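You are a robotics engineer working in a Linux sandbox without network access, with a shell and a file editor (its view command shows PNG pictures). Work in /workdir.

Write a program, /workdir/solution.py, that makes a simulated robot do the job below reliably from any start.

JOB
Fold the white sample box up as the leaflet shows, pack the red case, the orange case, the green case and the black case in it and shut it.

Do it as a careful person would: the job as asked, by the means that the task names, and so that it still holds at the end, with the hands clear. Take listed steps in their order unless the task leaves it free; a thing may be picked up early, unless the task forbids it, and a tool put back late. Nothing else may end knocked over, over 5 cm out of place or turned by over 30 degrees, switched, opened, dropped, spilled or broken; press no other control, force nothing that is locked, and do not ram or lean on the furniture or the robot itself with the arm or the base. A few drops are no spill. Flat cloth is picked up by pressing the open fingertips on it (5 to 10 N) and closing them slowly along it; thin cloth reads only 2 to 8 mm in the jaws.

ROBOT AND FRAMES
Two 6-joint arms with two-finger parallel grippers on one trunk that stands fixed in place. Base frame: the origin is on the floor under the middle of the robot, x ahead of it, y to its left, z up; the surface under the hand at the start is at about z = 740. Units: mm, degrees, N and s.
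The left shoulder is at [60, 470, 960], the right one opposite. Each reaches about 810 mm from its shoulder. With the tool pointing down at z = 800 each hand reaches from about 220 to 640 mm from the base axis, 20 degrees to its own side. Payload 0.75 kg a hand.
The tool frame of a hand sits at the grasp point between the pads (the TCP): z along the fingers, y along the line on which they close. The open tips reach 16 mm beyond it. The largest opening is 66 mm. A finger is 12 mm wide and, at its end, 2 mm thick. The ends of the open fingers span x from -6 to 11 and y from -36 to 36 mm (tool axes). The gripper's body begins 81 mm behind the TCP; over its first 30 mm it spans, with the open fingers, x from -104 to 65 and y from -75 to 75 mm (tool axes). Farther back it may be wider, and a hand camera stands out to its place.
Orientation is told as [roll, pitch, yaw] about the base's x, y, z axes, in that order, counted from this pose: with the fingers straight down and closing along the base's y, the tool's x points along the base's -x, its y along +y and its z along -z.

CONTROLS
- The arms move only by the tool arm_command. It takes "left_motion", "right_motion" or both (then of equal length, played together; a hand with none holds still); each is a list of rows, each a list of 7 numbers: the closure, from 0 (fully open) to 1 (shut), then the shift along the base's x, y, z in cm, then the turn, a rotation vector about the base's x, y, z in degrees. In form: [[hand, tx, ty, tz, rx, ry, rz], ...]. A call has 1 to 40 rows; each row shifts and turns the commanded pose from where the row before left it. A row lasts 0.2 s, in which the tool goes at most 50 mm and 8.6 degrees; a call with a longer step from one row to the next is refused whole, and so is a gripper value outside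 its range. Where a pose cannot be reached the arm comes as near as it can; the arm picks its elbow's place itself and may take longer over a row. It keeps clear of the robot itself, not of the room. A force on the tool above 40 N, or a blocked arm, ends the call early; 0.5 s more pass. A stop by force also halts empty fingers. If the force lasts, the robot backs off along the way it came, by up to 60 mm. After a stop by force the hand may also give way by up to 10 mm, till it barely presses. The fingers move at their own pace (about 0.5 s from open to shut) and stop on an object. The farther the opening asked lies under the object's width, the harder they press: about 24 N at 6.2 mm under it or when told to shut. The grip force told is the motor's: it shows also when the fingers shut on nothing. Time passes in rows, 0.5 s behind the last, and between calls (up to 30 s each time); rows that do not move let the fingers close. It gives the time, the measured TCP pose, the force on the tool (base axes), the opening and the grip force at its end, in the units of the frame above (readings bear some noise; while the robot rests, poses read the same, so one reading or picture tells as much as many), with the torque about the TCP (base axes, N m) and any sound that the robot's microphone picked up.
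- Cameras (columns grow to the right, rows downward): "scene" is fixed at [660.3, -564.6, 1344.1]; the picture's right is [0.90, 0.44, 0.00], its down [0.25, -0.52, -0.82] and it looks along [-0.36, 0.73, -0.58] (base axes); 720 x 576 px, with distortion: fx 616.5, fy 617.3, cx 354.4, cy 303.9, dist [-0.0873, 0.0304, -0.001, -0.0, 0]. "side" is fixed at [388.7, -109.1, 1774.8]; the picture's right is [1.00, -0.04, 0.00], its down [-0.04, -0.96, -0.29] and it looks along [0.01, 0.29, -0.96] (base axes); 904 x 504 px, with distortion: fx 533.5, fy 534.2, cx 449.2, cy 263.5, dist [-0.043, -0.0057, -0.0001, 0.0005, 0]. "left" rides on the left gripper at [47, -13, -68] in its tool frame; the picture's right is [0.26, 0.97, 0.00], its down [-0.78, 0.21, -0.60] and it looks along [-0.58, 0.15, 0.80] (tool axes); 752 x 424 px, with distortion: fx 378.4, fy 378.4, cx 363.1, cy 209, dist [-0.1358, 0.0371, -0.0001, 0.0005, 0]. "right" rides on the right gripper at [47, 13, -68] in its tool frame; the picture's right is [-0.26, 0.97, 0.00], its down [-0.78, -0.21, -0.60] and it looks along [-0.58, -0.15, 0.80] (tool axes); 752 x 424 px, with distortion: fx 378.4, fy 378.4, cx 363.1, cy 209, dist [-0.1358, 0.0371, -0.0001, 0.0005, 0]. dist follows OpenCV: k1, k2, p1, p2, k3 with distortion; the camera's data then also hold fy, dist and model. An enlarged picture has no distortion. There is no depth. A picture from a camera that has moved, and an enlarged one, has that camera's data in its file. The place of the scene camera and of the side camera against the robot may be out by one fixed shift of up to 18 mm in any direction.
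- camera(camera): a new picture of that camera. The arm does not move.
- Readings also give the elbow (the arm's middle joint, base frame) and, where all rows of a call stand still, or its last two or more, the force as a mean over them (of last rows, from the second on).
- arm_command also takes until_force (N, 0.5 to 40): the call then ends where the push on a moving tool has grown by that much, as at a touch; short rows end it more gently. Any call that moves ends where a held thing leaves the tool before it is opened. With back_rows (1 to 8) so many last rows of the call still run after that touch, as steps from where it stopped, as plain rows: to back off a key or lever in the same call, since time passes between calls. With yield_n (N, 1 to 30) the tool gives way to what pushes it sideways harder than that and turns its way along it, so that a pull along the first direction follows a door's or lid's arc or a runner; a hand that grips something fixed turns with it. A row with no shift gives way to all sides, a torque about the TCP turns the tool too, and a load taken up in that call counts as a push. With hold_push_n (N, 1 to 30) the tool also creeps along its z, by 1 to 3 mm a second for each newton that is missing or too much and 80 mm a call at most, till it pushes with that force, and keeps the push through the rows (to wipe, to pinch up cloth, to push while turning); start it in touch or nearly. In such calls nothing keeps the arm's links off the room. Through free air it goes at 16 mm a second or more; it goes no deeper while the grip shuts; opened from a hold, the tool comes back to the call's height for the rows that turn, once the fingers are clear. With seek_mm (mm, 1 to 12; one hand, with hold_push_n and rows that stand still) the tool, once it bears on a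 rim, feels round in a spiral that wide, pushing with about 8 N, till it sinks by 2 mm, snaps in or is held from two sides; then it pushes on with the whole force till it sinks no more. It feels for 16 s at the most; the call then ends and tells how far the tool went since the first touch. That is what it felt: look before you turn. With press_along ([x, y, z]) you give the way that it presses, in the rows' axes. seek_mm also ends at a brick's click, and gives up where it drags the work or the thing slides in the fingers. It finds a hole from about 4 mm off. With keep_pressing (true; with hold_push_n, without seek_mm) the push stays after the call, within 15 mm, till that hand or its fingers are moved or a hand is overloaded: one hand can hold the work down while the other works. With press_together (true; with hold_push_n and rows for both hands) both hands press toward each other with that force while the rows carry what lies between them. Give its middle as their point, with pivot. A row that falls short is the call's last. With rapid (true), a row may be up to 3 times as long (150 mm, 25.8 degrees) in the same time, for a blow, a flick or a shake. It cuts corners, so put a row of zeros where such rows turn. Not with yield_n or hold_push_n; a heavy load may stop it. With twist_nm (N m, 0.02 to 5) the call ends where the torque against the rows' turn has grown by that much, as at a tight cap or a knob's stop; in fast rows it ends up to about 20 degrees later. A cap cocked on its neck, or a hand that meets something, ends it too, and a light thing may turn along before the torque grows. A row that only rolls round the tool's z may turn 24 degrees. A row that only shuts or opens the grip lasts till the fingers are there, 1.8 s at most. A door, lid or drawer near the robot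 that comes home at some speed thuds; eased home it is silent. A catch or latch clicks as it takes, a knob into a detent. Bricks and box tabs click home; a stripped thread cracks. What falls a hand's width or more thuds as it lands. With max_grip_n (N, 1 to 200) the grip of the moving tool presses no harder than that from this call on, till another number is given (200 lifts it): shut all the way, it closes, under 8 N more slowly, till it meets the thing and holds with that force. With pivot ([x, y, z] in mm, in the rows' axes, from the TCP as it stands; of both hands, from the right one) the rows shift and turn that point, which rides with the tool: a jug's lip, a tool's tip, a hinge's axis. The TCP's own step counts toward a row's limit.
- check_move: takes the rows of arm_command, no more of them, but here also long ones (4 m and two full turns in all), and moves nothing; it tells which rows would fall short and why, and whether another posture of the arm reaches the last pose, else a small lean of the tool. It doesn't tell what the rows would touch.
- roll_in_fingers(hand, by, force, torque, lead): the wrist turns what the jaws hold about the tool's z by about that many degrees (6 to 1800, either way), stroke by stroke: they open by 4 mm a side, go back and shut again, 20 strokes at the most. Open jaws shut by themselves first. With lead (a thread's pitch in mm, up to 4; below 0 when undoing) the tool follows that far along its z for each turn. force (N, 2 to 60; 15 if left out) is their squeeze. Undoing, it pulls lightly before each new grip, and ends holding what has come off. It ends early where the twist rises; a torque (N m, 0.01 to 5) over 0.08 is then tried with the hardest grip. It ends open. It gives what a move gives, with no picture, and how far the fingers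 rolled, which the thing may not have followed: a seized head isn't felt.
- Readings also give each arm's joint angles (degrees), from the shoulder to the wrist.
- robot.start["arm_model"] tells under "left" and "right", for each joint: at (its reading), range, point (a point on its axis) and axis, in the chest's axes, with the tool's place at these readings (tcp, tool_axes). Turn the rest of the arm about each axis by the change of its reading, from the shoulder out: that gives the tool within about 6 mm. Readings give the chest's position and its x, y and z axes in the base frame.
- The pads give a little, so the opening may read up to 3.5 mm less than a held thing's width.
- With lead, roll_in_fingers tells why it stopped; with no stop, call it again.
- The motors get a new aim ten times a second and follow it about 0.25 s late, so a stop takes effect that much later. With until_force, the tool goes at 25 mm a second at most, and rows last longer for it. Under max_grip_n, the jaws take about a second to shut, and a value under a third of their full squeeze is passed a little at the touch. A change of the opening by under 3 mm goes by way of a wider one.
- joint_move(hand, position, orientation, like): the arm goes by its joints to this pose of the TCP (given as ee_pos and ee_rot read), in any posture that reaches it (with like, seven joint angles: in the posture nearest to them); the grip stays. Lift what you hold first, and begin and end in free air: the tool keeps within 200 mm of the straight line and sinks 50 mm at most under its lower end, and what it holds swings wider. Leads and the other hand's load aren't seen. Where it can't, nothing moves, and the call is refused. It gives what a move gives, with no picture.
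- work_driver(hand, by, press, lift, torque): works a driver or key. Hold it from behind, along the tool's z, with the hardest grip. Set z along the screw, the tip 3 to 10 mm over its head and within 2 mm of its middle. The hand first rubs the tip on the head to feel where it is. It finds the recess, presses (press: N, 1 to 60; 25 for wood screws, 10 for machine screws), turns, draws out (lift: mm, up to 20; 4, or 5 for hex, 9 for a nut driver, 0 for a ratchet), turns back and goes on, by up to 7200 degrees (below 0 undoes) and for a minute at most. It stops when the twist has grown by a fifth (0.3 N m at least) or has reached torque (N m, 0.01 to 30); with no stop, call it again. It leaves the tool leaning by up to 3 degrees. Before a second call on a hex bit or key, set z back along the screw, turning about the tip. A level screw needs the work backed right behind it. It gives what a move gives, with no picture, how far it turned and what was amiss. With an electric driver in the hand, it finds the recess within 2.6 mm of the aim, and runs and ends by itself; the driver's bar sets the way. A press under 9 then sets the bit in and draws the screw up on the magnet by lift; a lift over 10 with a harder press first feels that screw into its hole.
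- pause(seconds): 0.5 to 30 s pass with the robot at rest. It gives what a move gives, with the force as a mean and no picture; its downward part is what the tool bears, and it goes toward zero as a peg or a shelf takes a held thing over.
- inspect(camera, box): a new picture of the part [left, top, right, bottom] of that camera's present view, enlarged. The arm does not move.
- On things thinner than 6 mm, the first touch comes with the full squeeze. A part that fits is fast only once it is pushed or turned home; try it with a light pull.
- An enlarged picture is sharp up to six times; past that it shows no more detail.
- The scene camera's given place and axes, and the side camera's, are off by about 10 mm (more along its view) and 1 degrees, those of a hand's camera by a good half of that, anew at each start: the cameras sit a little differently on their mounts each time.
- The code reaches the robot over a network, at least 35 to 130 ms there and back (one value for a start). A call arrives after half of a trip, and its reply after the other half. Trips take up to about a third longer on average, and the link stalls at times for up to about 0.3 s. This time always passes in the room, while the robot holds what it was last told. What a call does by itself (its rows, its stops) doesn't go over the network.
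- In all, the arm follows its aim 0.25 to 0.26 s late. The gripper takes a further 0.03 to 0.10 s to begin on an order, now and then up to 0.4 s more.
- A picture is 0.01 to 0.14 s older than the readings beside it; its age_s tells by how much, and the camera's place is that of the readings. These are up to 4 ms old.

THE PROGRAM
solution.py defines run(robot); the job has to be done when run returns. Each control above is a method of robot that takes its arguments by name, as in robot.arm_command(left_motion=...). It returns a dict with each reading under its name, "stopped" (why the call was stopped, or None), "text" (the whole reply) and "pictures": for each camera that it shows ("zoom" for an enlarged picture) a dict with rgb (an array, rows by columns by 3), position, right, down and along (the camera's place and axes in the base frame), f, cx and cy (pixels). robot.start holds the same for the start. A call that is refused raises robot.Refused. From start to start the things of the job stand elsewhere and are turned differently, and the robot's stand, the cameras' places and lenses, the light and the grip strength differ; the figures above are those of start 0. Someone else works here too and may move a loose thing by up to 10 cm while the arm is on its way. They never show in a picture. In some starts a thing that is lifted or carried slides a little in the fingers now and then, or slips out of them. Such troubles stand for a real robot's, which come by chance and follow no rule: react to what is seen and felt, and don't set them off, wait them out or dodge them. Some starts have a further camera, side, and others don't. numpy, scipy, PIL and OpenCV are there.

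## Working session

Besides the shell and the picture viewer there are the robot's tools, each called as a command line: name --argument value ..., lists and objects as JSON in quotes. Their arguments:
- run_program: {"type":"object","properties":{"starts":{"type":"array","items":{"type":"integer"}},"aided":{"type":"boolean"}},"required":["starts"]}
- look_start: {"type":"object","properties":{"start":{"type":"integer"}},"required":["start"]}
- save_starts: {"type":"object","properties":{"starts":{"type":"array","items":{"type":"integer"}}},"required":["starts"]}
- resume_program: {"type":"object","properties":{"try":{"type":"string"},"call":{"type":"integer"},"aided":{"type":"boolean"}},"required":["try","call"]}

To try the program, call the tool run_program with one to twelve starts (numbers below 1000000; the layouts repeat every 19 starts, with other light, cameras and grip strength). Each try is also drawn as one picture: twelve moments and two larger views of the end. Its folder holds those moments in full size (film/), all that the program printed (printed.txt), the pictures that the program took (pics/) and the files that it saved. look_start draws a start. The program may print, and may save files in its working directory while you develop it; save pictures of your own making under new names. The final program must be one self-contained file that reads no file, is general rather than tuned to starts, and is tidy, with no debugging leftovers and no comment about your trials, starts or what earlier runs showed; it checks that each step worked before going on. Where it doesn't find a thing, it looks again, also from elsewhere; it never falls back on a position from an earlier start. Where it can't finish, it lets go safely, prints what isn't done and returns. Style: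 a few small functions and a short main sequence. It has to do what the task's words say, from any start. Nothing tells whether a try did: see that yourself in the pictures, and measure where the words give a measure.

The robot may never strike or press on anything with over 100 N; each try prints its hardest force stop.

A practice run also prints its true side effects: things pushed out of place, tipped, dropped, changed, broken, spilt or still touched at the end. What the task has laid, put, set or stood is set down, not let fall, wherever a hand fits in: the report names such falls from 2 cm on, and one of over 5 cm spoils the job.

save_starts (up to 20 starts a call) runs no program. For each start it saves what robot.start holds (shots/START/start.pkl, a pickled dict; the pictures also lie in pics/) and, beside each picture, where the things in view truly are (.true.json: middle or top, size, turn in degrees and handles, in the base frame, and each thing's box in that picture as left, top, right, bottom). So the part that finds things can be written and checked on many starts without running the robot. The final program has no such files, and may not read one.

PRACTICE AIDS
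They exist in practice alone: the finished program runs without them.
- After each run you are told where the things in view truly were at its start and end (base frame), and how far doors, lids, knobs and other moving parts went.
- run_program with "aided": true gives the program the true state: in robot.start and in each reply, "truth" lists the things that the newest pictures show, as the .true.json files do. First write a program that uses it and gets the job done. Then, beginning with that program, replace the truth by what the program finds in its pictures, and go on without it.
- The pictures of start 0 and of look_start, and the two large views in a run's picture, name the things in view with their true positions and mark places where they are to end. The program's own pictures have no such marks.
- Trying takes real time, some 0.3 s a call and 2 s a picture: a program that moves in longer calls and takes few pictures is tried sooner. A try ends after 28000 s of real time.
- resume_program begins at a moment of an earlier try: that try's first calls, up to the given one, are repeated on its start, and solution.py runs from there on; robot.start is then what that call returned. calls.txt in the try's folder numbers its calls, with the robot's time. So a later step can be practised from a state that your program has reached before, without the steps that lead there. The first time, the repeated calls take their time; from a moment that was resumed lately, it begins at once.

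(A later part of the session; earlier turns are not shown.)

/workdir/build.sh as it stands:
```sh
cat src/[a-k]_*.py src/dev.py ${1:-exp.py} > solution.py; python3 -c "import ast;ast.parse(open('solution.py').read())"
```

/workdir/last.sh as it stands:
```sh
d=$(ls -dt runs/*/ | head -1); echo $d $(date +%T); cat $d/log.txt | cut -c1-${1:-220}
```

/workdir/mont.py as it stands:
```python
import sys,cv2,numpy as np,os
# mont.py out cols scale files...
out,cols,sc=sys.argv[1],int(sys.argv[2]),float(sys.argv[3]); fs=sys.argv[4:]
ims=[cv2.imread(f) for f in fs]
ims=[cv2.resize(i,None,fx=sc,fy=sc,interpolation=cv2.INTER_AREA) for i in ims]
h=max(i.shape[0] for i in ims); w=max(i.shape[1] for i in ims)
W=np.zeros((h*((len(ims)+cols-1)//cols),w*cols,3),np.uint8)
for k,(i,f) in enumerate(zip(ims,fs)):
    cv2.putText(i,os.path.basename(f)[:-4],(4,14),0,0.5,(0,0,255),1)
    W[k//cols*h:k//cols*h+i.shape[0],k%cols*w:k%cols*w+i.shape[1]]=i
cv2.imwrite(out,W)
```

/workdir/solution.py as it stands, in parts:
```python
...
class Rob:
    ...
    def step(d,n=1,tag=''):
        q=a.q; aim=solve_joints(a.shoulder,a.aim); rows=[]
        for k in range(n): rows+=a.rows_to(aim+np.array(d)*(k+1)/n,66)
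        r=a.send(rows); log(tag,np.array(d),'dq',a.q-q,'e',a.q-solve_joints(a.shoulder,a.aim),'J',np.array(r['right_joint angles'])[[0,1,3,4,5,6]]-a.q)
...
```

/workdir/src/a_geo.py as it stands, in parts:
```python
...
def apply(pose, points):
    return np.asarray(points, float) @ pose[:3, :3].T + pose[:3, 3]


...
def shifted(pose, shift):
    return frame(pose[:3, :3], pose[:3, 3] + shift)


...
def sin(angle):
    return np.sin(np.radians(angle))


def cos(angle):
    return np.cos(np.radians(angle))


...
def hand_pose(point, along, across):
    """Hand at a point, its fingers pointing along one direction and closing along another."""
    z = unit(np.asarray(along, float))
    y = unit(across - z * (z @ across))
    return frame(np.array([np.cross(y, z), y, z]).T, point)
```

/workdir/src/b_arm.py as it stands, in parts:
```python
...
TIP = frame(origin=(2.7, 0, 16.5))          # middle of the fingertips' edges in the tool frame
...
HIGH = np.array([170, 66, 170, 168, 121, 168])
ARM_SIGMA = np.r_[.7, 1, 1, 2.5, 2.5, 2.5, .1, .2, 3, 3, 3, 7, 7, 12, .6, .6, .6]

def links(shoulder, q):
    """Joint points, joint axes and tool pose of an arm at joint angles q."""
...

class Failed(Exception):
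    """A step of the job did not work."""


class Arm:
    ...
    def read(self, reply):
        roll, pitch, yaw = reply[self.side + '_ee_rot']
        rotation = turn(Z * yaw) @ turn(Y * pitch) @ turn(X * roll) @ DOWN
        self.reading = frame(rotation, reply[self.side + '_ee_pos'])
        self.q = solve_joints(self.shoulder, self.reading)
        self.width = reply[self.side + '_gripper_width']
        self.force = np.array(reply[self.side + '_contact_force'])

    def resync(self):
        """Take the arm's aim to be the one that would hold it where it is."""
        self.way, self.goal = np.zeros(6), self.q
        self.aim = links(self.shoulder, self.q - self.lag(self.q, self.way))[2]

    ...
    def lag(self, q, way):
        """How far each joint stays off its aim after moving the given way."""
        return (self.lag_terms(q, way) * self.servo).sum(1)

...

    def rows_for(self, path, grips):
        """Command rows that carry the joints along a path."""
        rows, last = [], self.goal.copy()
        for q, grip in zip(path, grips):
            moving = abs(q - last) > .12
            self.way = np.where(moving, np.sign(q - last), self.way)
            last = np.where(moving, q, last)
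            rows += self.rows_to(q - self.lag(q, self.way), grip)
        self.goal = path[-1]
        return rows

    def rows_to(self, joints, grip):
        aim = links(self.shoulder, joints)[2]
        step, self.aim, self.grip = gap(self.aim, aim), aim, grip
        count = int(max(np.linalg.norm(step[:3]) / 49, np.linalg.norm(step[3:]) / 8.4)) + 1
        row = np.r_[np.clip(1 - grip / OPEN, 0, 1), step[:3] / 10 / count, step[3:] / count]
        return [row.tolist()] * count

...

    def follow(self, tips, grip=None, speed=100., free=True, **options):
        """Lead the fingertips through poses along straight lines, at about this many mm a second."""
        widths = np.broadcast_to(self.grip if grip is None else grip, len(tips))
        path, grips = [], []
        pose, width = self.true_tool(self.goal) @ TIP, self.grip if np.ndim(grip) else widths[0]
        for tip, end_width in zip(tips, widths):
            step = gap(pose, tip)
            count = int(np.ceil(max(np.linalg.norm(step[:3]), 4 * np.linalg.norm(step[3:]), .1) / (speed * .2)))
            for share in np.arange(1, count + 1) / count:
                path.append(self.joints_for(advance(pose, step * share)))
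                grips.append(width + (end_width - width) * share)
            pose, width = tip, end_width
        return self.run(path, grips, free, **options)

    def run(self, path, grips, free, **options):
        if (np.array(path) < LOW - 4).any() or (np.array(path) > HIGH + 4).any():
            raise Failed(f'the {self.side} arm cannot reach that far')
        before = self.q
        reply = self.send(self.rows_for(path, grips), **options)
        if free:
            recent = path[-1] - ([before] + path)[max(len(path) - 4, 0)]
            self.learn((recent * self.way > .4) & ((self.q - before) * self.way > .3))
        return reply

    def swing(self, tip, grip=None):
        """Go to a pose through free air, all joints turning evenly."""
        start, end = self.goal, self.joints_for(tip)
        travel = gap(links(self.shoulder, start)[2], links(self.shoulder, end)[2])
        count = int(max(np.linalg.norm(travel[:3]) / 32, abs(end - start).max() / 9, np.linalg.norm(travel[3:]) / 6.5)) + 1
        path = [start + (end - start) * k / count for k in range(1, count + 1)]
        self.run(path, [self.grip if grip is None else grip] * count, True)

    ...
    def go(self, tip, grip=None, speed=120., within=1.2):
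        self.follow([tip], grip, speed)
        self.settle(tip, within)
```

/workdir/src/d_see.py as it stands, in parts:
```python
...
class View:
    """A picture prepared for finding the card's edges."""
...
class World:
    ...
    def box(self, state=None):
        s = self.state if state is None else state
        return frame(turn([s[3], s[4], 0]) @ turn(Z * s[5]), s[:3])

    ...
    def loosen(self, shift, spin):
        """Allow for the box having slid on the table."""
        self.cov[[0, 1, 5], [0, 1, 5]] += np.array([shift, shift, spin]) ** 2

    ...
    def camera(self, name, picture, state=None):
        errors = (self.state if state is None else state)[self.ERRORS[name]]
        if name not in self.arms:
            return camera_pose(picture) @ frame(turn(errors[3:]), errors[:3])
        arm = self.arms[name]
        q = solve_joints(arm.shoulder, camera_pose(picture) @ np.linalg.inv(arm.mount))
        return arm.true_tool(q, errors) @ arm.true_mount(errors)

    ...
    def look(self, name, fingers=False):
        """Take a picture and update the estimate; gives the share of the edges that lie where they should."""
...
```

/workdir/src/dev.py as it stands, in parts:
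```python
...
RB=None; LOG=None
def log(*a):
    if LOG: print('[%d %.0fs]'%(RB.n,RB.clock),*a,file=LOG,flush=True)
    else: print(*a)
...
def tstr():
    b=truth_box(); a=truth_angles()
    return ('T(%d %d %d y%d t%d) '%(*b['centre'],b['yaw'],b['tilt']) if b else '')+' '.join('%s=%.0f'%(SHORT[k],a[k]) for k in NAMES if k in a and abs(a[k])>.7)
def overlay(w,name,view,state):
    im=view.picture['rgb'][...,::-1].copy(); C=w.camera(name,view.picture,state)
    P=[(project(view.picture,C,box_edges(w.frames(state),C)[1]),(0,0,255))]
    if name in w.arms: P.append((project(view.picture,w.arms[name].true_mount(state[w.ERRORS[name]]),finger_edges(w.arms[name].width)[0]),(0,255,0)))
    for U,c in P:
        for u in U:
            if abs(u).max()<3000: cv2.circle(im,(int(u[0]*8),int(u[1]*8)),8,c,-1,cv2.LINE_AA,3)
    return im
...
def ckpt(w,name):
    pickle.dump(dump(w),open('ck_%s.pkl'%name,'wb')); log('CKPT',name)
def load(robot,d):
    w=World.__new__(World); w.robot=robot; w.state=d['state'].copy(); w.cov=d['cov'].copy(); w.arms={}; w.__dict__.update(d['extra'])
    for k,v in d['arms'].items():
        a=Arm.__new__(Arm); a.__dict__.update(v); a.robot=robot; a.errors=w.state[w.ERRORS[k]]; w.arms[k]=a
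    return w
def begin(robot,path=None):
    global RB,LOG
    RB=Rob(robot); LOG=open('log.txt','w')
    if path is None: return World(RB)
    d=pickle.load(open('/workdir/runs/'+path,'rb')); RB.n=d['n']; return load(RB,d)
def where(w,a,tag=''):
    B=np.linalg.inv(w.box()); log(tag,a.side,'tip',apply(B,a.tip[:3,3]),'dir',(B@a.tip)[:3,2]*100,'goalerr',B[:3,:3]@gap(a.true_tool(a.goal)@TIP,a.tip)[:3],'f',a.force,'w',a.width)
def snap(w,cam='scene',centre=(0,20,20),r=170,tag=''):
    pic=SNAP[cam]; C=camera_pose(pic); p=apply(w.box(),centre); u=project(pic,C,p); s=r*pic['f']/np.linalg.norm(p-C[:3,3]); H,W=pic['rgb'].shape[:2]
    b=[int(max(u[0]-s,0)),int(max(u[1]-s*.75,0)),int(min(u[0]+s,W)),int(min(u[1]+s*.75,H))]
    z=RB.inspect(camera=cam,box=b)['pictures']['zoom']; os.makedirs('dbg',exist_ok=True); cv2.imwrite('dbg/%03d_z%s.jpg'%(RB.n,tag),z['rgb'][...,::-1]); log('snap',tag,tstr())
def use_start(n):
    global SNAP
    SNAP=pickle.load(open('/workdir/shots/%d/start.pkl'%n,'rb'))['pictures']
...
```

View /workdir/v/m.png

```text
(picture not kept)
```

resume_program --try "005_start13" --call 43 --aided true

```text
start 13: the program ran to its end; ended at 94 s after 35 calls; force stops 0; side effects: none; picture: runs/006_start13/film.png
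truly, at the start (base frame, mm): white sample box middle [433.0, 68.0, 741.0], turned -3.0 degrees; case middle [297.0, -229.0, 748.0], turned 19.0 degrees; white sample box inside top [433.0, 69.0, 743.0], turned -3.0 degrees; case middle [434.0, -370.0, 748.0], turned 130.0 degrees; case middle [514.0, -237.0, 748.0], turned 159.0 degrees; case middle [422.0, -259.0, 748.0], turned -27.0 degrees; white sample box left side middle [325.0, 73.0, 741.0], turned to 0.0 degrees (shut 90.0, open 0.0); white sample box left front ear middle [321.0, -20.0, 741.0], turned to -0.0 degrees (shut 90.0, open 0.0); white sample box left back ear middle [330.0, 163.0, 741.0], turned to 0.0 degrees (shut 90.0, open 0.0); white sample box front wall middle [429.0, -23.0, 741.0], turned to -0.0 degrees (shut 90.0, open 0.0); white sample box wall top middle [428.0, -48.0, 741.0], turned to -0.0 degrees (shut 90.0, open 0.0); white sample box inner wall middle [426.0, -72.0, 741.0], turned to 0.0 degrees (shut 90.0, open 0.0); white sample box back wall middle [438.0, 158.0, 741.0], turned to -0.0 degrees (shut 90.0, open 0.0); white sample box left lid wing middle [344.0, 251.0, 741.0], turned to 0.0 degrees (shut 90.0, open 0.0); white sample box lid middle [442.0, 244.0, 741.0], turned to -0.0 degrees (shut 90.0, open 0.0); white sample box right side middle [541.0, 63.0, 741.0], turned to 0.0 degrees (shut 90.0, open 0.0)
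truly, at the end (base frame, mm): white sample box middle [433.0, 68.0, 741.0], turned -3.0 degrees; case middle [297.0, -229.0, 748.0], turned 19.0 degrees; white sample box inside top [433.0, 69.0, 743.0], turned -3.0 degrees; case middle [434.0, -370.0, 748.0], turned 130.0 degrees; case middle [514.0, -237.0, 748.0], turned 159.0 degrees; case middle [422.0, -259.0, 748.0], turned -27.0 degrees; white sample box inner wall middle [426.0, -72.0, 741.0], turned to 0.0 degrees (shut 90.0, open 0.0); white sample box wall top middle [428.0, -48.0, 741.0], turned to -0.0 degrees (shut 90.0, open 0.0); white sample box front wall middle [429.0, -23.0, 741.0], turned to -0.0 degrees (shut 90.0, open 0.0); white sample box left front ear middle [321.0, -20.0, 741.0], turned to -0.0 degrees (shut 90.0, open 0.0); white sample box right front ear middle [537.0, -30.0, 741.0], turned to -0.0 degrees (shut 90.0, open 0.0); white sample box left side middle [325.0, 73.0, 741.0], turned to 0.0 degrees (shut 90.0, open 0.0); white sample box left lid wing middle [344.0, 251.0, 741.0], turned to 0.0 degrees (shut 90.0, open 0.0); white sample box right side middle [541.0, 63.0, 741.0], turned to 0.0 degrees (shut 90.0, open 0.0); white sample box lid flap middle [446.0, 325.0, 741.0], turned to 0.0 degrees (shut 90.0, open 0.0); white sample box lid middle [442.0, 244.0, 741.0], turned to -0.0 degrees (shut 90.0, open 0.0)
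truly, parts that move: white sample box left side turns from 90 (shut) to 0 (open) degrees: 0 at the start, 0 to 0 on the way, 0 at the end; white sample box left front ear turns from 90 (shut) to 0 (open) degrees: -0 at the start, -0 to -0 on the way, -0 at the end; white sample box left back ear turns from 90 (shut) to 0 (open) degrees: 0 at the start, 0 to 0 on the way, 0 at the end; white sample box front wall turns from 90 (shut) to 0 (open) degrees: -0 at the start, -0 to -0 on the way, -0 at the end; white sample box wall top turns from 90 (shut) to 0 (open) degrees: -0 at the start, -0 to -0 on the way, -0 at the end; white sample box inner wall turns from 90 (shut) to 0 (open) degrees: 0 at the start, 0 to 0 on the way, 0 at the end; white sample box back wall turns from 90 (shut) to 0 (open) degrees: -0 at the start, -0 to -0 on the way, -0 at the end; white sample box left lid wing turns from 90 (shut) to 0 (open) degrees: 0 at the start, 0 to 0 on the way, 0 at the end
```

```bash
cd /workdir; sh last.sh | sed 's/\[[-0. 124]*\] dq/dq/' | cut -c1-150
```

```text
runs/006_start13/ 17:02:50
[45 53s]  dq [-0.03 -0.05 -0.18 -0.25  0.43  0.18] e [-0.11  2.88  0.95  0.29  0.27 -0.77] J [ 0.03  0.09 -0.1   0.14  0.02 -0.11]
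[46 54s]  dq [-0.02 -0.02 -0.03  0.1   0.01 -0.07] e [-0.13  2.86  0.91  0.39  0.28 -0.84] J [ 0.06  0.12 -0.07 -0.06  0.01 -0.03]
[47 55s]  dq [ 0.06 -0.03 -0.01 -0.1  -0.06  0.09] e [-0.08  2.83  0.9   0.3   0.21 -0.76] J [ 0.    0.15 -0.16  0.04  0.08 -0.12]
[48 56s]  dq [-0.03 -0.02 -0.01  0.12 -0.01 -0.1 ] e [-0.11  2.8   0.89  0.41  0.21 -0.86] J [-0.06  0.17 -0.15 -0.08  0.08 -0.02]
[49 56s]  dq [-0.07 -0.   -0.12 -0.04  0.14  0.01] e [-0.18  2.8   0.77  0.37  0.35 -0.85] J [ 0.    0.08 -0.12 -0.04 -0.06 -0.03]
[50 57s]  dq [ 0.02 -0.04 -0.02 -0.09 -0.03  0.06] e [-0.16  2.76  0.74  0.28  0.32 -0.79] J [-0.02  0.11 -0.1   0.06 -0.03 -0.09]
[51 58s]  dq [ 0.02 -0.01 -0.02  0.3  -0.01  0.3 ] e [-0.26  2.35  0.53  0.38  0.1  -0.68] J [-0.03  0.12 -0.08  0.06 -0.01 -0.09]
[52 59s]  dq [ 0.08 -0.01 -0.    0.13  0.17 -0.02] e [-0.31  1.94  0.33  0.3   0.08 -0.9 ] J [-0.01  0.13 -0.08  0.03 -0.09 -0.08]
[53 60s]  dq [ 0.04 -0.07  0.16  0.74  0.18 -0.14] e [-0.38  1.47  0.28  0.84  0.05 -1.24] J [ 0.05  0.2  -0.24 -0.01  0.14 -0.03]
[54 61s]  dq [ 0.16  0.05 -0.06  0.05  0.26  0.38] e [-0.35  1.12  0.02  0.7   0.11 -1.06] J [-0.01  0.15 -0.18  0.04  0.08 -0.01]
[55 61s]  dq [ 0.32  0.29  0.05 -0.14  0.07  0.66] e [-0.15  1.01 -0.13  0.36 -0.01 -0.6 ] J [ 0.07  0.17 -0.23 -0.02  0.1   0.02]
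[56 62s]  dq [ 0.02  0.22  0.19  0.48  0.19 -0.05] e [-0.25  0.82 -0.14  0.64 -0.03 -0.84] J [ 0.05  0.15 -0.11 -0.01  0.02 -0.03]
[57 63s]  dq [ 0.09  0.68  0.03 -0.1   0.36  0.48] e [-0.27  1.11 -0.32  0.34  0.13 -0.57] J [-0.04  0.17 -0.14 -0.    0.06 -0.01]
[58 64s]  dq [ 0.09  0.07  0.49  0.44  0.07 -0.03] e [-0.3   0.78 -0.02  0.58 -0.   -0.79] J [-0.03  0.19 -0.13 -0.04 -0.01 -0.08]
[59 65s]  dq [ 0.21  0.84 -0.01 -0.2   0.56  0.8 ] e [-0.22  1.23 -0.24  0.17  0.36 -0.19] J [-0.04  0.15 -0.12  0.06  0.03 -0.08]
[60 66s]  dq [ 0.06  0.15  0.1   0.35  0.02 -0.02] e [-0.28  0.97 -0.33  0.32  0.19 -0.41] J [ 0.01  0.2  -0.22  0.01  0.1  -0.06]
[61 66s]  dq [0.35 0.34 0.23 0.03 0.09 0.34] e [-0.05  0.91 -0.31  0.15  0.08 -0.27] J [-0.04  0.06 -0.05  0.08  0.01 -0.2 ]
[62 67s]  dq [0.11 0.32 0.23 0.23 0.2  0.12] e [-0.07  0.83 -0.28  0.18  0.08 -0.36] J [ 0.05  0.15 -0.17 -0.05  0.01 -0.02]
[63 68s]  dq [ 0.02  0.14 -0.05 -0.04  0.22  0.  ] e [ 0.07  1.37 -0.13  0.34  0.49 -0.15] J [ 0.03  0.11 -0.13  0.09 -0.   -0.02]
[64 69s]  dq [-0.22  0.04 -0.02  0.1  -0.14 -0.66] e [-0.02  1.81  0.05  0.64  0.55 -0.61] J [ 0.05  0.07 -0.11 -0.   -0.06 -0.06]
[65 70s]  dq [-0.21 -0.08  0.12 -0.03 -0.19 -0.39] e [-0.11  2.13  0.37  0.81  0.56 -0.81] J [ 0.05  0.14 -0.23  0.03  0.13  0.03]
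[66 71s]  dq [-0.07  0.   -0.1  -0.28  0.01  0.08] e [-0.06  2.53  0.47  0.73  0.77 -0.53] J [ 0.03  0.14 -0.12  0.01  0.12 -0.15]
[67 71s]  dq [-0.1  -0.04 -0.19 -0.29 -0.16 -0.1 ] e [-0.04  2.89  0.47  0.64  0.82 -0.43] J [ 0.03  0.18 -0.23 -0.    0.07 -0.05]
[68 72s]  dq [-0.03  0.02 -0.47 -0.57 -0.19  0.02] e [ 0.05  3.31  0.21  0.26  0.82 -0.21] J [ 0.05  0.16 -0.16  0.07  0.07 -0.07]
[69 73s]  dq [-0.23 -0.41 -0.14  0.   -0.12 -0.35] e [-0.05  3.31  0.27  0.47  0.9  -0.36] J [-0.02  0.17 -0.23 -0.03  0.09 -0.11]
[70 74s]  dq [-0.12 -0.56 -0.02 -0.   -0.47 -0.59] e [-0.05  3.15  0.46  0.66  0.64 -0.75] J [-0.01  0.12 -0.21 -0.03  0.05 -0.12]
[71 75s]  dq [-0.01 -0.36 -0.33 -0.7  -0.02  0.06] e [ 0.06  3.19  0.33  0.16  0.82 -0.5 ] J [ 0.    0.08 -0.08  0.07 -0.03 -0.18]
[72 76s]  dq [-0.24 -0.36 -0.21  0.01 -0.17  0.03] e [-0.06  3.23  0.32  0.37  0.85 -0.27] J [-0.06  0.04 -0.08  0.06 -0.06 -0.1 ]
[73 76s]  dq [-0.25 -0.12 -0.4   0.07 -0.12 -0.44] e [-0.19  3.51  0.12  0.64  0.92 -0.52] J [-0.01  0.16 -0.18 -0.01  0.07 -0.06]
[74 77s]  dq [-0.01 -0.64 -0.18 -0.59 -0.32 -0.04] e [-0.08  3.28  0.14  0.26  0.81 -0.36] J [ 0.    0.1  -0.1  -0.02  0.08 -0.02]
[75 80s]  dq [ 0.03 -0.12 -0.09 -0.11 -0.04  0.08] e [-0.04  3.16  0.05  0.15  0.77 -0.28] J [-0.03  0.12 -0.21  0.08  0.12 -0.1 ]
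[76 82s]  dq [ 0.01 -0.07 -0.15 -0.04  0.06  0.06] e [-0.04  3.09 -0.09  0.11  0.83 -0.21] J [-0.04  0.09 -0.06  0.03 -0.04 -0.16]
[77 88s] pause [ 0.   -0.12 -0.14 -0.   -0.03 -0.  ]
[78 94s] pause [ 0.04 -0.18  0.02  0.03 -0.13 -0.02]
```

```bash
cd /workdir; cat >> src/dev.py <<'E'
def pair(w,a,b,along):
    """Pose and width with the -y finger's lowest corner at a and the +y finger's at b (box frame)."""
    a,b=np.array(a,float),np.array(b,float); T=hand_pose((a+b)/2,along,b-a)
    T[:3,3]+=T[:3,0]*5*np.sign(T[2,0])*min(1,abs(T[2,0])*8)
    return w.box()@T,np.linalg.norm(b-a)
def tru(w,a,tag=''):
    r=RB.camera(camera=a.side); os.makedirs('dbg',exist_ok=True); cv2.imwrite('dbg/%03d_%s.jpg'%(RB.n,tag),overlay(w,a.side,View(r['pictures'][a.side]),w.state)); log('pic',tag,tstr())
E
cat > exp.py <<'E'
def main(robot):
    w=begin(robot,'005_start13/ck_cal.pkl'); use_start(13); L,R=w.arms['left'],w.arms['right']
    R.errors[11:14]=6,5.2,-1.3
    a=R; al=(0,.5,-1)
    def P(inner,outer,dz=0): return pair(w,np.add(inner,[0,0,dz]),np.add(outer,[0,0,dz]),al)
    for top in (20,45):
        T,g=P((-69,-10,1.5),(-134,-10,-1.5),25); a.swing(T,g); w.loosen(3,2); w.look('right')
        T,g=P((-69,-10,1.5),(-134,-10,-1.5),8); a.go(T,g); where(w,a)
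        T,g=P((-69,-10,1.5),(-134,-10,-1.5),-6); a.follow([T],speed=30,free=False); where(w,a)
        T,g=P((-73,-10,1.5),(-128,-10,-1.5),-6); a.follow([T],g,speed=30,free=False); where(w,a); tru(w,a,'closed')
        S=[P((-73-8*f/45,-10,1.5-6),(-86.5-41.5*cos(f),-10,-1.5+41.5*sin(f)-6*(1-f/45))) for f in np.linspace(0,top,6)[1:]]
        a.follow([s[0] for s in S],[s[1] for s in S],speed=40,free=False); where(w,a); tru(w,a,'lift'); snap(w,centre=(-80,0,20),r=120)
        a.follow([S[-1][0]],66,free=False); a.follow([shifted(S[-1][0],Z*40)]); tru(w,a,'released')
    ckpt(w,'a')
E
sh build.sh
```

```text
(no output)
```

resume_program --try "005_start13" --call 43 --aided true

```text
start 13: the program ran to its end; ended at 79 s after 30 calls; force stops 0; side effects: none; picture: runs/007_start13/film.png
truly, at the start (base frame, mm): white sample box middle [433.0, 68.0, 741.0], turned -3.0 degrees; case middle [297.0, -229.0, 748.0], turned 19.0 degrees; white sample box inside top [433.0, 69.0, 743.0], turned -3.0 degrees; case middle [434.0, -370.0, 748.0], turned 130.0 degrees; case middle [514.0, -237.0, 748.0], turned 159.0 degrees; case middle [422.0, -259.0, 748.0], turned -27.0 degrees; white sample box left side middle [325.0, 73.0, 741.0], turned to 0.0 degrees (shut 90.0, open 0.0); white sample box left front ear middle [321.0, -20.0, 741.0], turned to -0.0 degrees (shut 90.0, open 0.0); white sample box left back ear middle [330.0, 163.0, 741.0], turned to 0.0 degrees (shut 90.0, open 0.0); white sample box front wall middle [429.0, -23.0, 741.0], turned to -0.0 degrees (shut 90.0, open 0.0); white sample box wall top middle [428.0, -48.0, 741.0], turned to -0.0 degrees (shut 90.0, open 0.0); white sample box inner wall middle [426.0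, -72.0, 741.0], turned to 0.0 degrees (shut 90.0, open 0.0); white sample box back wall middle [438.0, 158.0, 741.0], turned to -0.0 degrees (shut 90.0, open 0.0); white sample box left lid wing middle [344.0, 251.0, 741.0], turned to 0.0 degrees (shut 90.0, open 0.0); white sample box lid middle [442.0, 244.0, 741.0], turned to -0.0 degrees (shut 90.0, open 0.0); white sample box right side middle [541.0, 63.0, 741.0], turned to 0.0 degrees (shut 90.0, open 0.0)
truly, at the end (base frame, mm): white sample box middle [438.0, 73.0, 741.0], turned -3.0 degrees; case middle [297.0, -229.0, 748.0], turned 19.0 degrees; white sample box inside top [438.0, 75.0, 743.0], turned -3.0 degrees; case middle [434.0, -370.0, 748.0], turned 130.0 degrees; case middle [514.0, -237.0, 748.0], turned 159.0 degrees; case middle [422.0, -259.0, 748.0], turned -27.0 degrees; white sample box left side middle [330.0, 79.0, 742.0], turned to 0.3 degrees (shut 90.0, open 0.0); white sample box left front ear middle [325.0, -13.0, 742.0], turned to 0.0 degrees (shut 90.0, open 0.0); white sample box left back ear middle [336.0, 169.0, 742.0], turned to 0.2 degrees (shut 90.0, open 0.0); white sample box front wall middle [433.0, -17.0, 742.0], turned to 0.2 degrees (shut 90.0, open 0.0); white sample box wall top middle [432.0, -42.0, 742.0], turned to -0.0 degrees (shut 90.0, open 0.0); white sample box back wall middle [443.0, 164.0, 741.0], turned to 0.0 degrees (shut 90.0, open 0.0); white sample box inner wall middle [430.0, -67.0, 742.0], turned to -0.0 degrees (shut 90.0, open 0.0); white sample box left lid wing middle [350.0, 258.0, 742.0], turned to 0.0 degrees (shut 90.0, open 0.0); white sample box right side middle [546.0, 67.0, 742.0], turned to 0.0 degrees (shut 90.0, open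 0.0); white sample box lid middle [448.0, 249.0, 741.0], turned to -0.0 degrees (shut 90.0, open 0.0)
truly, parts that move: white sample box left side turns from 90 (shut) to 0 (open) degrees: 0 at the start, 0 to 0.3 on the way, 0.3 at the end; white sample box left front ear turns from 90 (shut) to 0 (open) degrees: -0 at the start, -0 to -0 on the way, 0 at the end; white sample box left back ear turns from 90 (shut) to 0 (open) degrees: 0 at the start, 0 to 0.2 on the way, 0.2 at the end; white sample box front wall turns from 90 (shut) to 0 (open) degrees: -0 at the start, -0 to 0.2 on the way, 0.2 at the end; white sample box wall top turns from 90 (shut) to 0 (open) degrees: -0 at the start, -0 to -0 on the way, -0 at the end; white sample box inner wall turns from 90 (shut) to 0 (open) degrees: 0 at the start, 0 to 0 on the way, -0 at the end; white sample box back wall turns from 90 (shut) to 0 (open) degrees: -0 at the start, -0 to -0 on the way, 0 at the end; white sample box left lid wing turns from 90 (shut) to 0 (open) degrees: 0 at the start, 0 to 0 on the way, 0 at the end
```

```bash
cd /workdir; sh last.sh; cat > dm.sh <<'E'
# dm.sh cols scale [glob...]: montage of the newest run's debug pictures
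d=$(ls -dt runs/*/ | head -1); c=$1; s=$2; shift; shift; f=""; for g in "${@:-*}"; do f="$f $(ls $d/dbg/$g.jpg)"; done; python3 mont.py v/m.png $c $s $f
E
bash dm.sh 3 0.6 '*closed' '*lift' '*z'
```

```text
runs/007_start13/ 17:05:18
[45 54s] look right 0.95/228 [433.6  66.   -2.8]  | T(433 68 741 y-3 t0) 
[48 58s]  right tip [-102.4   -6.1    9.6] dir [ -0.3  44.4 -89.6] goalerr [-0.8 -0.6 -0.7] f [ 4.   5.7 -5.5] w 65.9
[49 59s]  right tip [-101.3   -0.8    4.2] dir [  0.8  46.3 -88.6] goalerr [0.2 4.7 7.9] f [ -9.5 -17.1  10.2] w 65.8
[50 60s]  right tip [-100.     1.1    4.3] dir [  1.3  46.5 -88.5] goalerr [0.6 6.6 7.9] f [-11.6 -18.4   9.4] w 55.7
[51 60s] pic closed T(435 73 741 y-3 t0) 
[52 62s]  right tip [-100.4   -2.1    6.8] dir [  0.9  45.  -89.3] goalerr [-0.   3.4  2. ] f [ 1.4  3.1 -8.2] w 50.4
[53 62s] pic lift T(435 70 741 y-3 t0) 
[54 62s] snap  T(435 70 741 y-3 t0) 
[57 64s] pic released T(435 70 741 y-3 t0) 
[59 66s] look right 0.95/221 [434.6  68.   -3. ]  | T(435 70 741 y-3 t0) 
[64 71s]  right tip [-101.2   -5.3    9.8] dir [  0.1  44.8 -89.4] goalerr [ 0.4  0.1 -0.5] f [ 4.5  8.1 -8. ] w 66.0
[65 72s]  right tip [-99.4  -1.6   4.2] dir [  0.7  46.2 -88.7] goalerr [2.2 3.9 7.9] f [ -9.4 -16.5   8.8] w 65.9
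[66 73s]  right tip [-99.    0.    4.1] dir [  0.5  46.7 -88.4] goalerr [1.6 5.5 7.7] f [ -8.5 -10.9   7.9] w 55.3
[67 73s] pic closed T(438 75 741 y-3 t0) 
[68 77s]  right tip [-94.2  -3.8  18.5] dir [  0.1  45.5 -89.1] goalerr [2.3 2.  4.7] f [ 7.5 11.6 -6.6] w 47.6
[69 77s] pic lift T(438 73 741 y-3 t0) 
[70 77s] snap  T(438 73 741 y-3 t0) 
[73 79s] pic released T(438 73 741 y-3 t0) 
[73 79s] CKPT a
```

View /workdir/v/m.png

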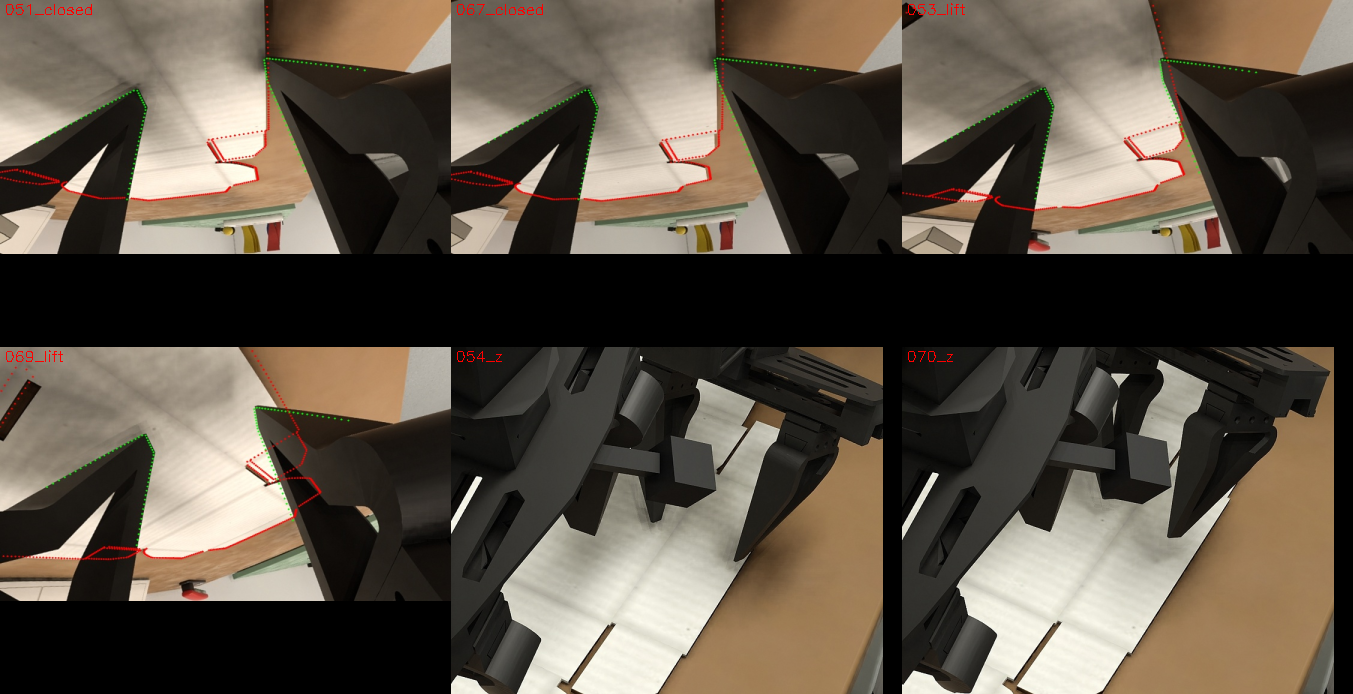

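```bash
cd /workdir; cat >> src/dev.py <<'E'
def low(w,p,along,across,width,which=-1):
    """Pose (base frame) with the lowest corner of finger `which` (-1/+1 along across, 0 middle) at p (box frame)."""
    T=hand_pose(p,along,np.array(across,float)); T[:3,3]-=T[:3,1]*which*width/2
    T[:3,3]+=T[:3,0]*5*np.sign(T[2,0])*min(1,abs(T[2,0])*8)
    return w.box()@T
def press(w,a,p,along,across,depth=10):
    a.swing(low(w,np.add(p,[0,0,50]),along,across,0),0); a.follow([low(w,np.add(p,[0,0,8]),along,across,0)]); a.follow([low(w,np.add(p,[0,0,-depth]),along,across,0)],speed=40,free=False); where(w,a,'press')
E
cat > exp.py <<'E'
def main(robot):
    w=begin(robot,'005_start13/ck_cal.pkl'); use_start(13); L,R=w.arms['left'],w.arms['right']
    R.errors[11:14]=6,5.2,-1.3
    a=R; al=(0,1,-1.1); g=40
    P=lambda y,z: low(w,(0,y,z),al,Y,g)
    a.swing(P(-172,40),g); w.look('right')
    press(w,L,(0,20,1.5),(0,-.6,-1),Y)
    ckpt(w,'p')
    a.go(P(-172,8)); a.follow([P(-170,-4)],speed=30,free=False); where(w,a); tru(w,a,'down')
    a.follow([P(-152,-4)],speed=30,free=False); where(w,a); tru(w,a,'push')
    a.follow([P(-152,4),P(-148,14)],speed=30,free=False); where(w,a); tru(w,a,'lift')
    a.follow([P(-140,28)],speed=30,free=False); where(w,a); tru(w,a,'lift2'); snap(w,centre=(0,-110,20),r=120)
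    a.follow([P(-175,28)],speed=60,free=False); where(w,a); tru(w,a,'off')
    ckpt(w,'a')
E
sh build.sh
```

```text
(no output)
```

resume_program --try "005_start13" --call 43 --aided true

```text
start 13: the program ran to its end; ended at 70 s after 21 calls; force stops 0; side effects: sample box is still touched; picture: runs/008_start13/film.png
truly, at the start (base frame, mm): white sample box middle [433.0, 68.0, 741.0], turned -3.0 degrees; case middle [297.0, -229.0, 748.0], turned 19.0 degrees; white sample box inside top [433.0, 69.0, 743.0], turned -3.0 degrees; case middle [434.0, -370.0, 748.0], turned 130.0 degrees; case middle [514.0, -237.0, 748.0], turned 159.0 degrees; case middle [422.0, -259.0, 748.0], turned -27.0 degrees; white sample box left side middle [325.0, 73.0, 741.0], turned to 0.0 degrees (shut 90.0, open 0.0); white sample box left front ear middle [321.0, -20.0, 741.0], turned to -0.0 degrees (shut 90.0, open 0.0); white sample box left back ear middle [330.0, 163.0, 741.0], turned to 0.0 degrees (shut 90.0, open 0.0); white sample box front wall middle [429.0, -23.0, 741.0], turned to -0.0 degrees (shut 90.0, open 0.0); white sample box wall top middle [428.0, -48.0, 741.0], turned to -0.0 degrees (shut 90.0, open 0.0); white sample box inner wall middle [426.0, -72.0, 741.0], turned to 0.0 degrees (shut 90.0, open 0.0); white sample box back wall middle [438.0, 158.0, 741.0], turned to -0.0 degrees (shut 90.0, open 0.0); white sample box left lid wing middle [344.0, 251.0, 741.0], turned to 0.0 degrees (shut 90.0, open 0.0); white sample box lid middle [442.0, 244.0, 741.0], turned to -0.0 degrees (shut 90.0, open 0.0); white sample box right side middle [541.0, 63.0, 741.0], turned to 0.0 degrees (shut 90.0, open 0.0)
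truly, at the end (base frame, mm): white sample box middle [440.0, 69.0, 741.0], turned -2.0 degrees; case middle [297.0, -229.0, 748.0], turned 19.0 degrees; white sample box inside top [440.0, 70.0, 743.0], turned -2.0 degrees; case middle [434.0, -370.0, 748.0], turned 130.0 degrees; case middle [514.0, -237.0, 748.0], turned 159.0 degrees; case middle [422.0, -259.0, 748.0], turned -27.0 degrees; white sample box inner wall middle [436.0, -71.0, 742.0], turned to 0.1 degrees (shut 90.0, open 0.0); white sample box back wall middle [443.0, 159.0, 741.0], turned to 0.1 degrees (shut 90.0, open 0.0); white sample box wall top middle [437.0, -47.0, 741.0], turned to -0.1 degrees (shut 90.0, open 0.0); white sample box front wall middle [438.0, -22.0, 742.0], turned to -0.0 degrees (shut 90.0, open 0.0); white sample box right side middle [548.0, 65.0, 742.0], turned to 0.1 degrees (shut 90.0, open 0.0); white sample box left side middle [332.0, 72.0, 742.0], turned to 0.1 degrees (shut 90.0, open 0.0); white sample box right back ear middle [551.0, 155.0, 742.0], turned to 0.1 degrees (shut 90.0, open 0.0); white sample box left back ear middle [335.0, 162.0, 742.0], turned to 0.1 degrees (shut 90.0, open 0.0); white sample box left front ear middle [330.0, -21.0, 742.0], turned to -0.0 degrees (shut 90.0, open 0.0); white sample box right front ear middle [545.0, -27.0, 742.0], turned to -0.0 degrees (shut 90.0, open 0.0)
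truly, parts that move: white sample box left side turns from 90 (shut) to 0 (open) degrees: 0 at the start, 0 to 0.1 on the way, 0.1 at the end; white sample box left front ear turns from 90 (shut) to 0 (open) degrees: -0 at the start, -0 to -0 on the way, -0 at the end; white sample box left back ear turns from 90 (shut) to 0 (open) degrees: 0 at the start, 0 to 0.1 on the way, 0.1 at the end; white sample box front wall turns from 90 (shut) to 0 (open) degrees: -0 at the start, -0 to 1.7 on the way, -0 at the end; white sample box wall top turns from 90 (shut) to 0 (open) degrees: -0 at the start, -0.1 to 10.1 on the way, -0.1 at the end; white sample box inner wall turns from 90 (shut) to 0 (open) degrees: 0 at the start, 0 to 10 on the way, 0.1 at the end; white sample box back wall turns from 90 (shut) to 0 (open) degrees: -0 at the start, -0 to 0.1 on the way, 0.1 at the end; white sample box left lid wing turns from 90 (shut) to 0 (open) degrees: 0 at the start, 0 to 0 on the way, 0 at the end
```

```bash
cd /workdir; sh last.sh; bash dm.sh 3 0.6 '*[^t]' '*lift'
```

```text
runs/008_start13/ 17:07:24
[45 53s] look right 0.95/210 [434.7  65.3  -3.2]  | T(433 68 741 y-3 t0) 
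[48 58s] press left tip [ 5.5 16.   2.7] dir [  1.2 -52.8 -84.9] goalerr [ 5.5 -4.  11.2] f [-10.3   9.8  13.7] w 0.0
[48 58s] CKPT p
[54 64s]  right tip [   2.5 -153.7   15.7] dir [  0.1  68.1 -73.2] goalerr [2.5 1.4 6.2] f [-15.5 -13.2  16.8] w 39.6
[55 64s] pic down T(437 64 741 y-2 t0) 
[56 65s]  right tip [  12.8 -144.8   16. ] dir [  2.   67.6 -73.7] goalerr [12.8 -7.7  6.5] f [-11.  -19.3  14.3] w 40.1
[57 65s] pic push T(439 67 741 y-2 t0) 
[58 67s]  right tip [   5.9 -144.    20. ] dir [ -0.3  65.7 -75.3] goalerr [  5.9 -10.8  -7.5] f [ -2.5 -10.7  -9.4] w 40.9
[59 67s] pic lift T(439 67 741 y-2 t0) F=1 rim=1
[60 68s]  right tip [   7.7 -138.9   35.2] dir [  0.7  66.1 -75. ] goalerr [  7.7 -13.7  -6.3] f [ -4.2 -15.3  -6. ] w 41.3
[61 68s] pic lift2 T(440 69 741 y-2 t0) F=2 rim=10 in=10
[62 68s] snap  T(440 69 741 y-2 t0) F=2 rim=10 in=10
[63 70s]  right tip [   0.4 -159.3   38.5] dir [ -0.6  67.6 -73.7] goalerr [ 0.4  0.9 -2.9] f [12.7  9.4 -8.9] w 40.2
[64 70s] pic off T(440 69 741 y-2 t0) 
[64 70s] CKPT a
```

View /workdir/v/m.png

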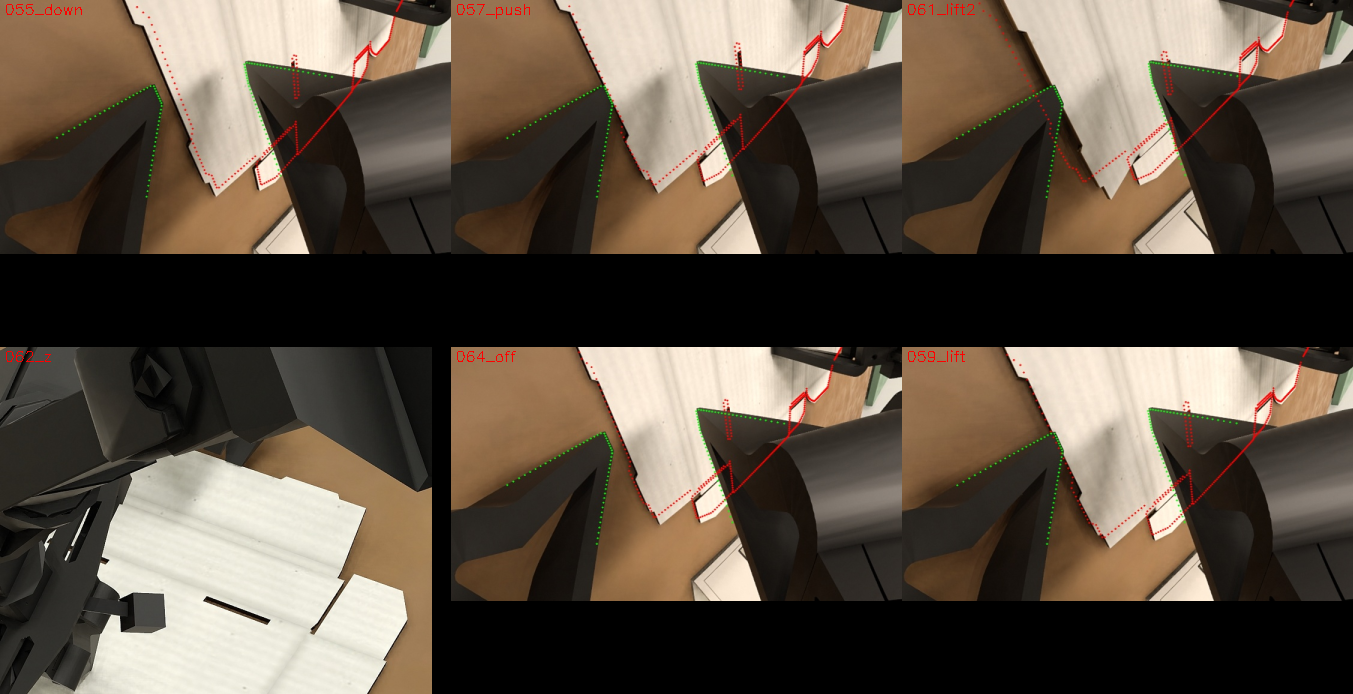

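```bash
cd /workdir; python3 - <<'E'
s=open('src/b_arm.py').read()
s=s.replace('''class Failed(''','''def giving(shoulder, q, force):
    """How far each joint gives way when the fingertips push with this force."""
    points, axes, tool = links(shoulder, q)
    return SOFTNESS * (np.cross(axes, apply(tool, TIP[:3, 3]) - points) @ force) / 1000


class Failed(''')
s=s.replace("ARM_SIGMA =","SOFTNESS = np.array([.5, .17, .19, 1.5, .7, 1.5])      # degrees per N m\nARM_SIGMA =")
s=s.replace("def rows_for(self, path, grips):","def rows_for(self, path, grips, pushes):")
s=s.replace("for q, grip in zip(path, grips):\n            moving","for q, grip, push in zip(path, grips, pushes):\n            moving")
s=s.replace("rows += self.rows_to(q - self.lag(q, self.way), grip)\n        self.goal = path[-1]","rows += self.rows_to(q - self.lag(q, self.way) + giving(self.shoulder, q, push), grip)\n        self.goal, self.push = path[-1], pushes[-1]")
s=s.replace("self.way, self.goal = np.zeros(6), self.q","self.way, self.goal, self.push = np.zeros(6), self.q, np.zeros(3)")
s=s.replace("speed=100., free=True, **options):","speed=100., push=(0, 0, 0), free=True, **options):")
s=s.replace('''        path, grips = [], []
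''','''        path, grips, pushes, force = [], [], [], self.push
''')
s=s.replace("for tip, end_width in zip(tips, widths):","for tip, end_width, end_force in zip(tips, widths, np.broadcast_to(push, (len(tips), 3))):")
s=s.replace("np.linalg.norm(step[3:]), .1) / (speed * .2)))","np.linalg.norm(step[3:]), .1,\n                                    np.linalg.norm(end_force - force)) / (speed * .2)))")
s=s.replace('''share)
            pose, width = tip, end_width
        return self.run(path, grips, free, **options)''','''share)
                pushes.append(force + (end_force - force) * share)
            pose, width, force = tip, end_width, end_force
        return self.run(path, grips, pushes, free and not np.any(pushes), **options)''')
s=s.replace("def run(self, path, grips, free,","def run(self, path, grips, pushes, free,").replace("self.rows_for(path, grips)","self.rows_for(path, grips, pushes)")
s=s.replace("* count, True)","* count, np.zeros((count, 3)), True)")
open('src/b_arm.py','w').write(s)
s=open('src/dev.py').read()
s=s.replace("a.__dict__.update(v);","a.push=np.zeros(3); a.__dict__.update(v);")
s=s.replace("a.follow([low(w,np.add(p,[0,0,-depth]),along,across,0)],speed=40,free=False)","T=low(w,p,along,across,0); a.follow([T,T],speed=25,push=[Z*0,-Z*depth])")
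open('src/dev.py','w').write(s)
E
cat > exp.py <<'E'
def main(robot):
    w=begin(robot,'005_start13/ck_cal.pkl'); use_start(13); L,R=w.arms['left'],w.arms['right']
    R.errors[11:14]=6,5.2,-1.3
    a=R; al=(0,1,-1.1); g=0
    P=lambda y,z: low(w,(0,y,z),al,Y,g)
    a.swing(P(-172,40),g); w.look('right')
    press(w,L,(0,55,1.5),(0,-.7,-1),Y,12); w.loosen(4,2); w.look('right')
    ckpt(w,'p')
    a.go(P(-170,8)); a.follow([P(-168,-1.5),P(-168,-1.5)],speed=30,push=[0*Z,-2*Z]); where(w,a)
    a.follow([P(-158,-1.5),P(-158,-1.5)],speed=30,push=[-2*Z,-Z+5*Y]); where(w,a); tru(w,a,'push')
    a.follow([P(-157,10),P(-150,25)],speed=30,push=[5*Y,4*Y]); where(w,a); tru(w,a,'lift')
    a.follow([P(-130,28)],speed=40,push=Y); where(w,a); tru(w,a,'lift2')
    a.follow([P(-105,25)],speed=40,push=Y); where(w,a); tru(w,a,'lift3'); 
    for y in (-90,-72,-55,-40):
        a.follow([P(y,25)],speed=40,push=Y); where(w,a); snap(w,centre=(0,-70,30),r=120,tag='in')
        a.follow([P(y-35,18)],speed=60,free=False); snap(w,centre=(0,-70,30),r=120,tag='off')
    RB.pause(seconds=10); snap(w,centre=(0,-70,30),r=120,tag='late'); where(w,L)
    ckpt(w,'a')
E
sh build.sh
```

```text
(no output)
```

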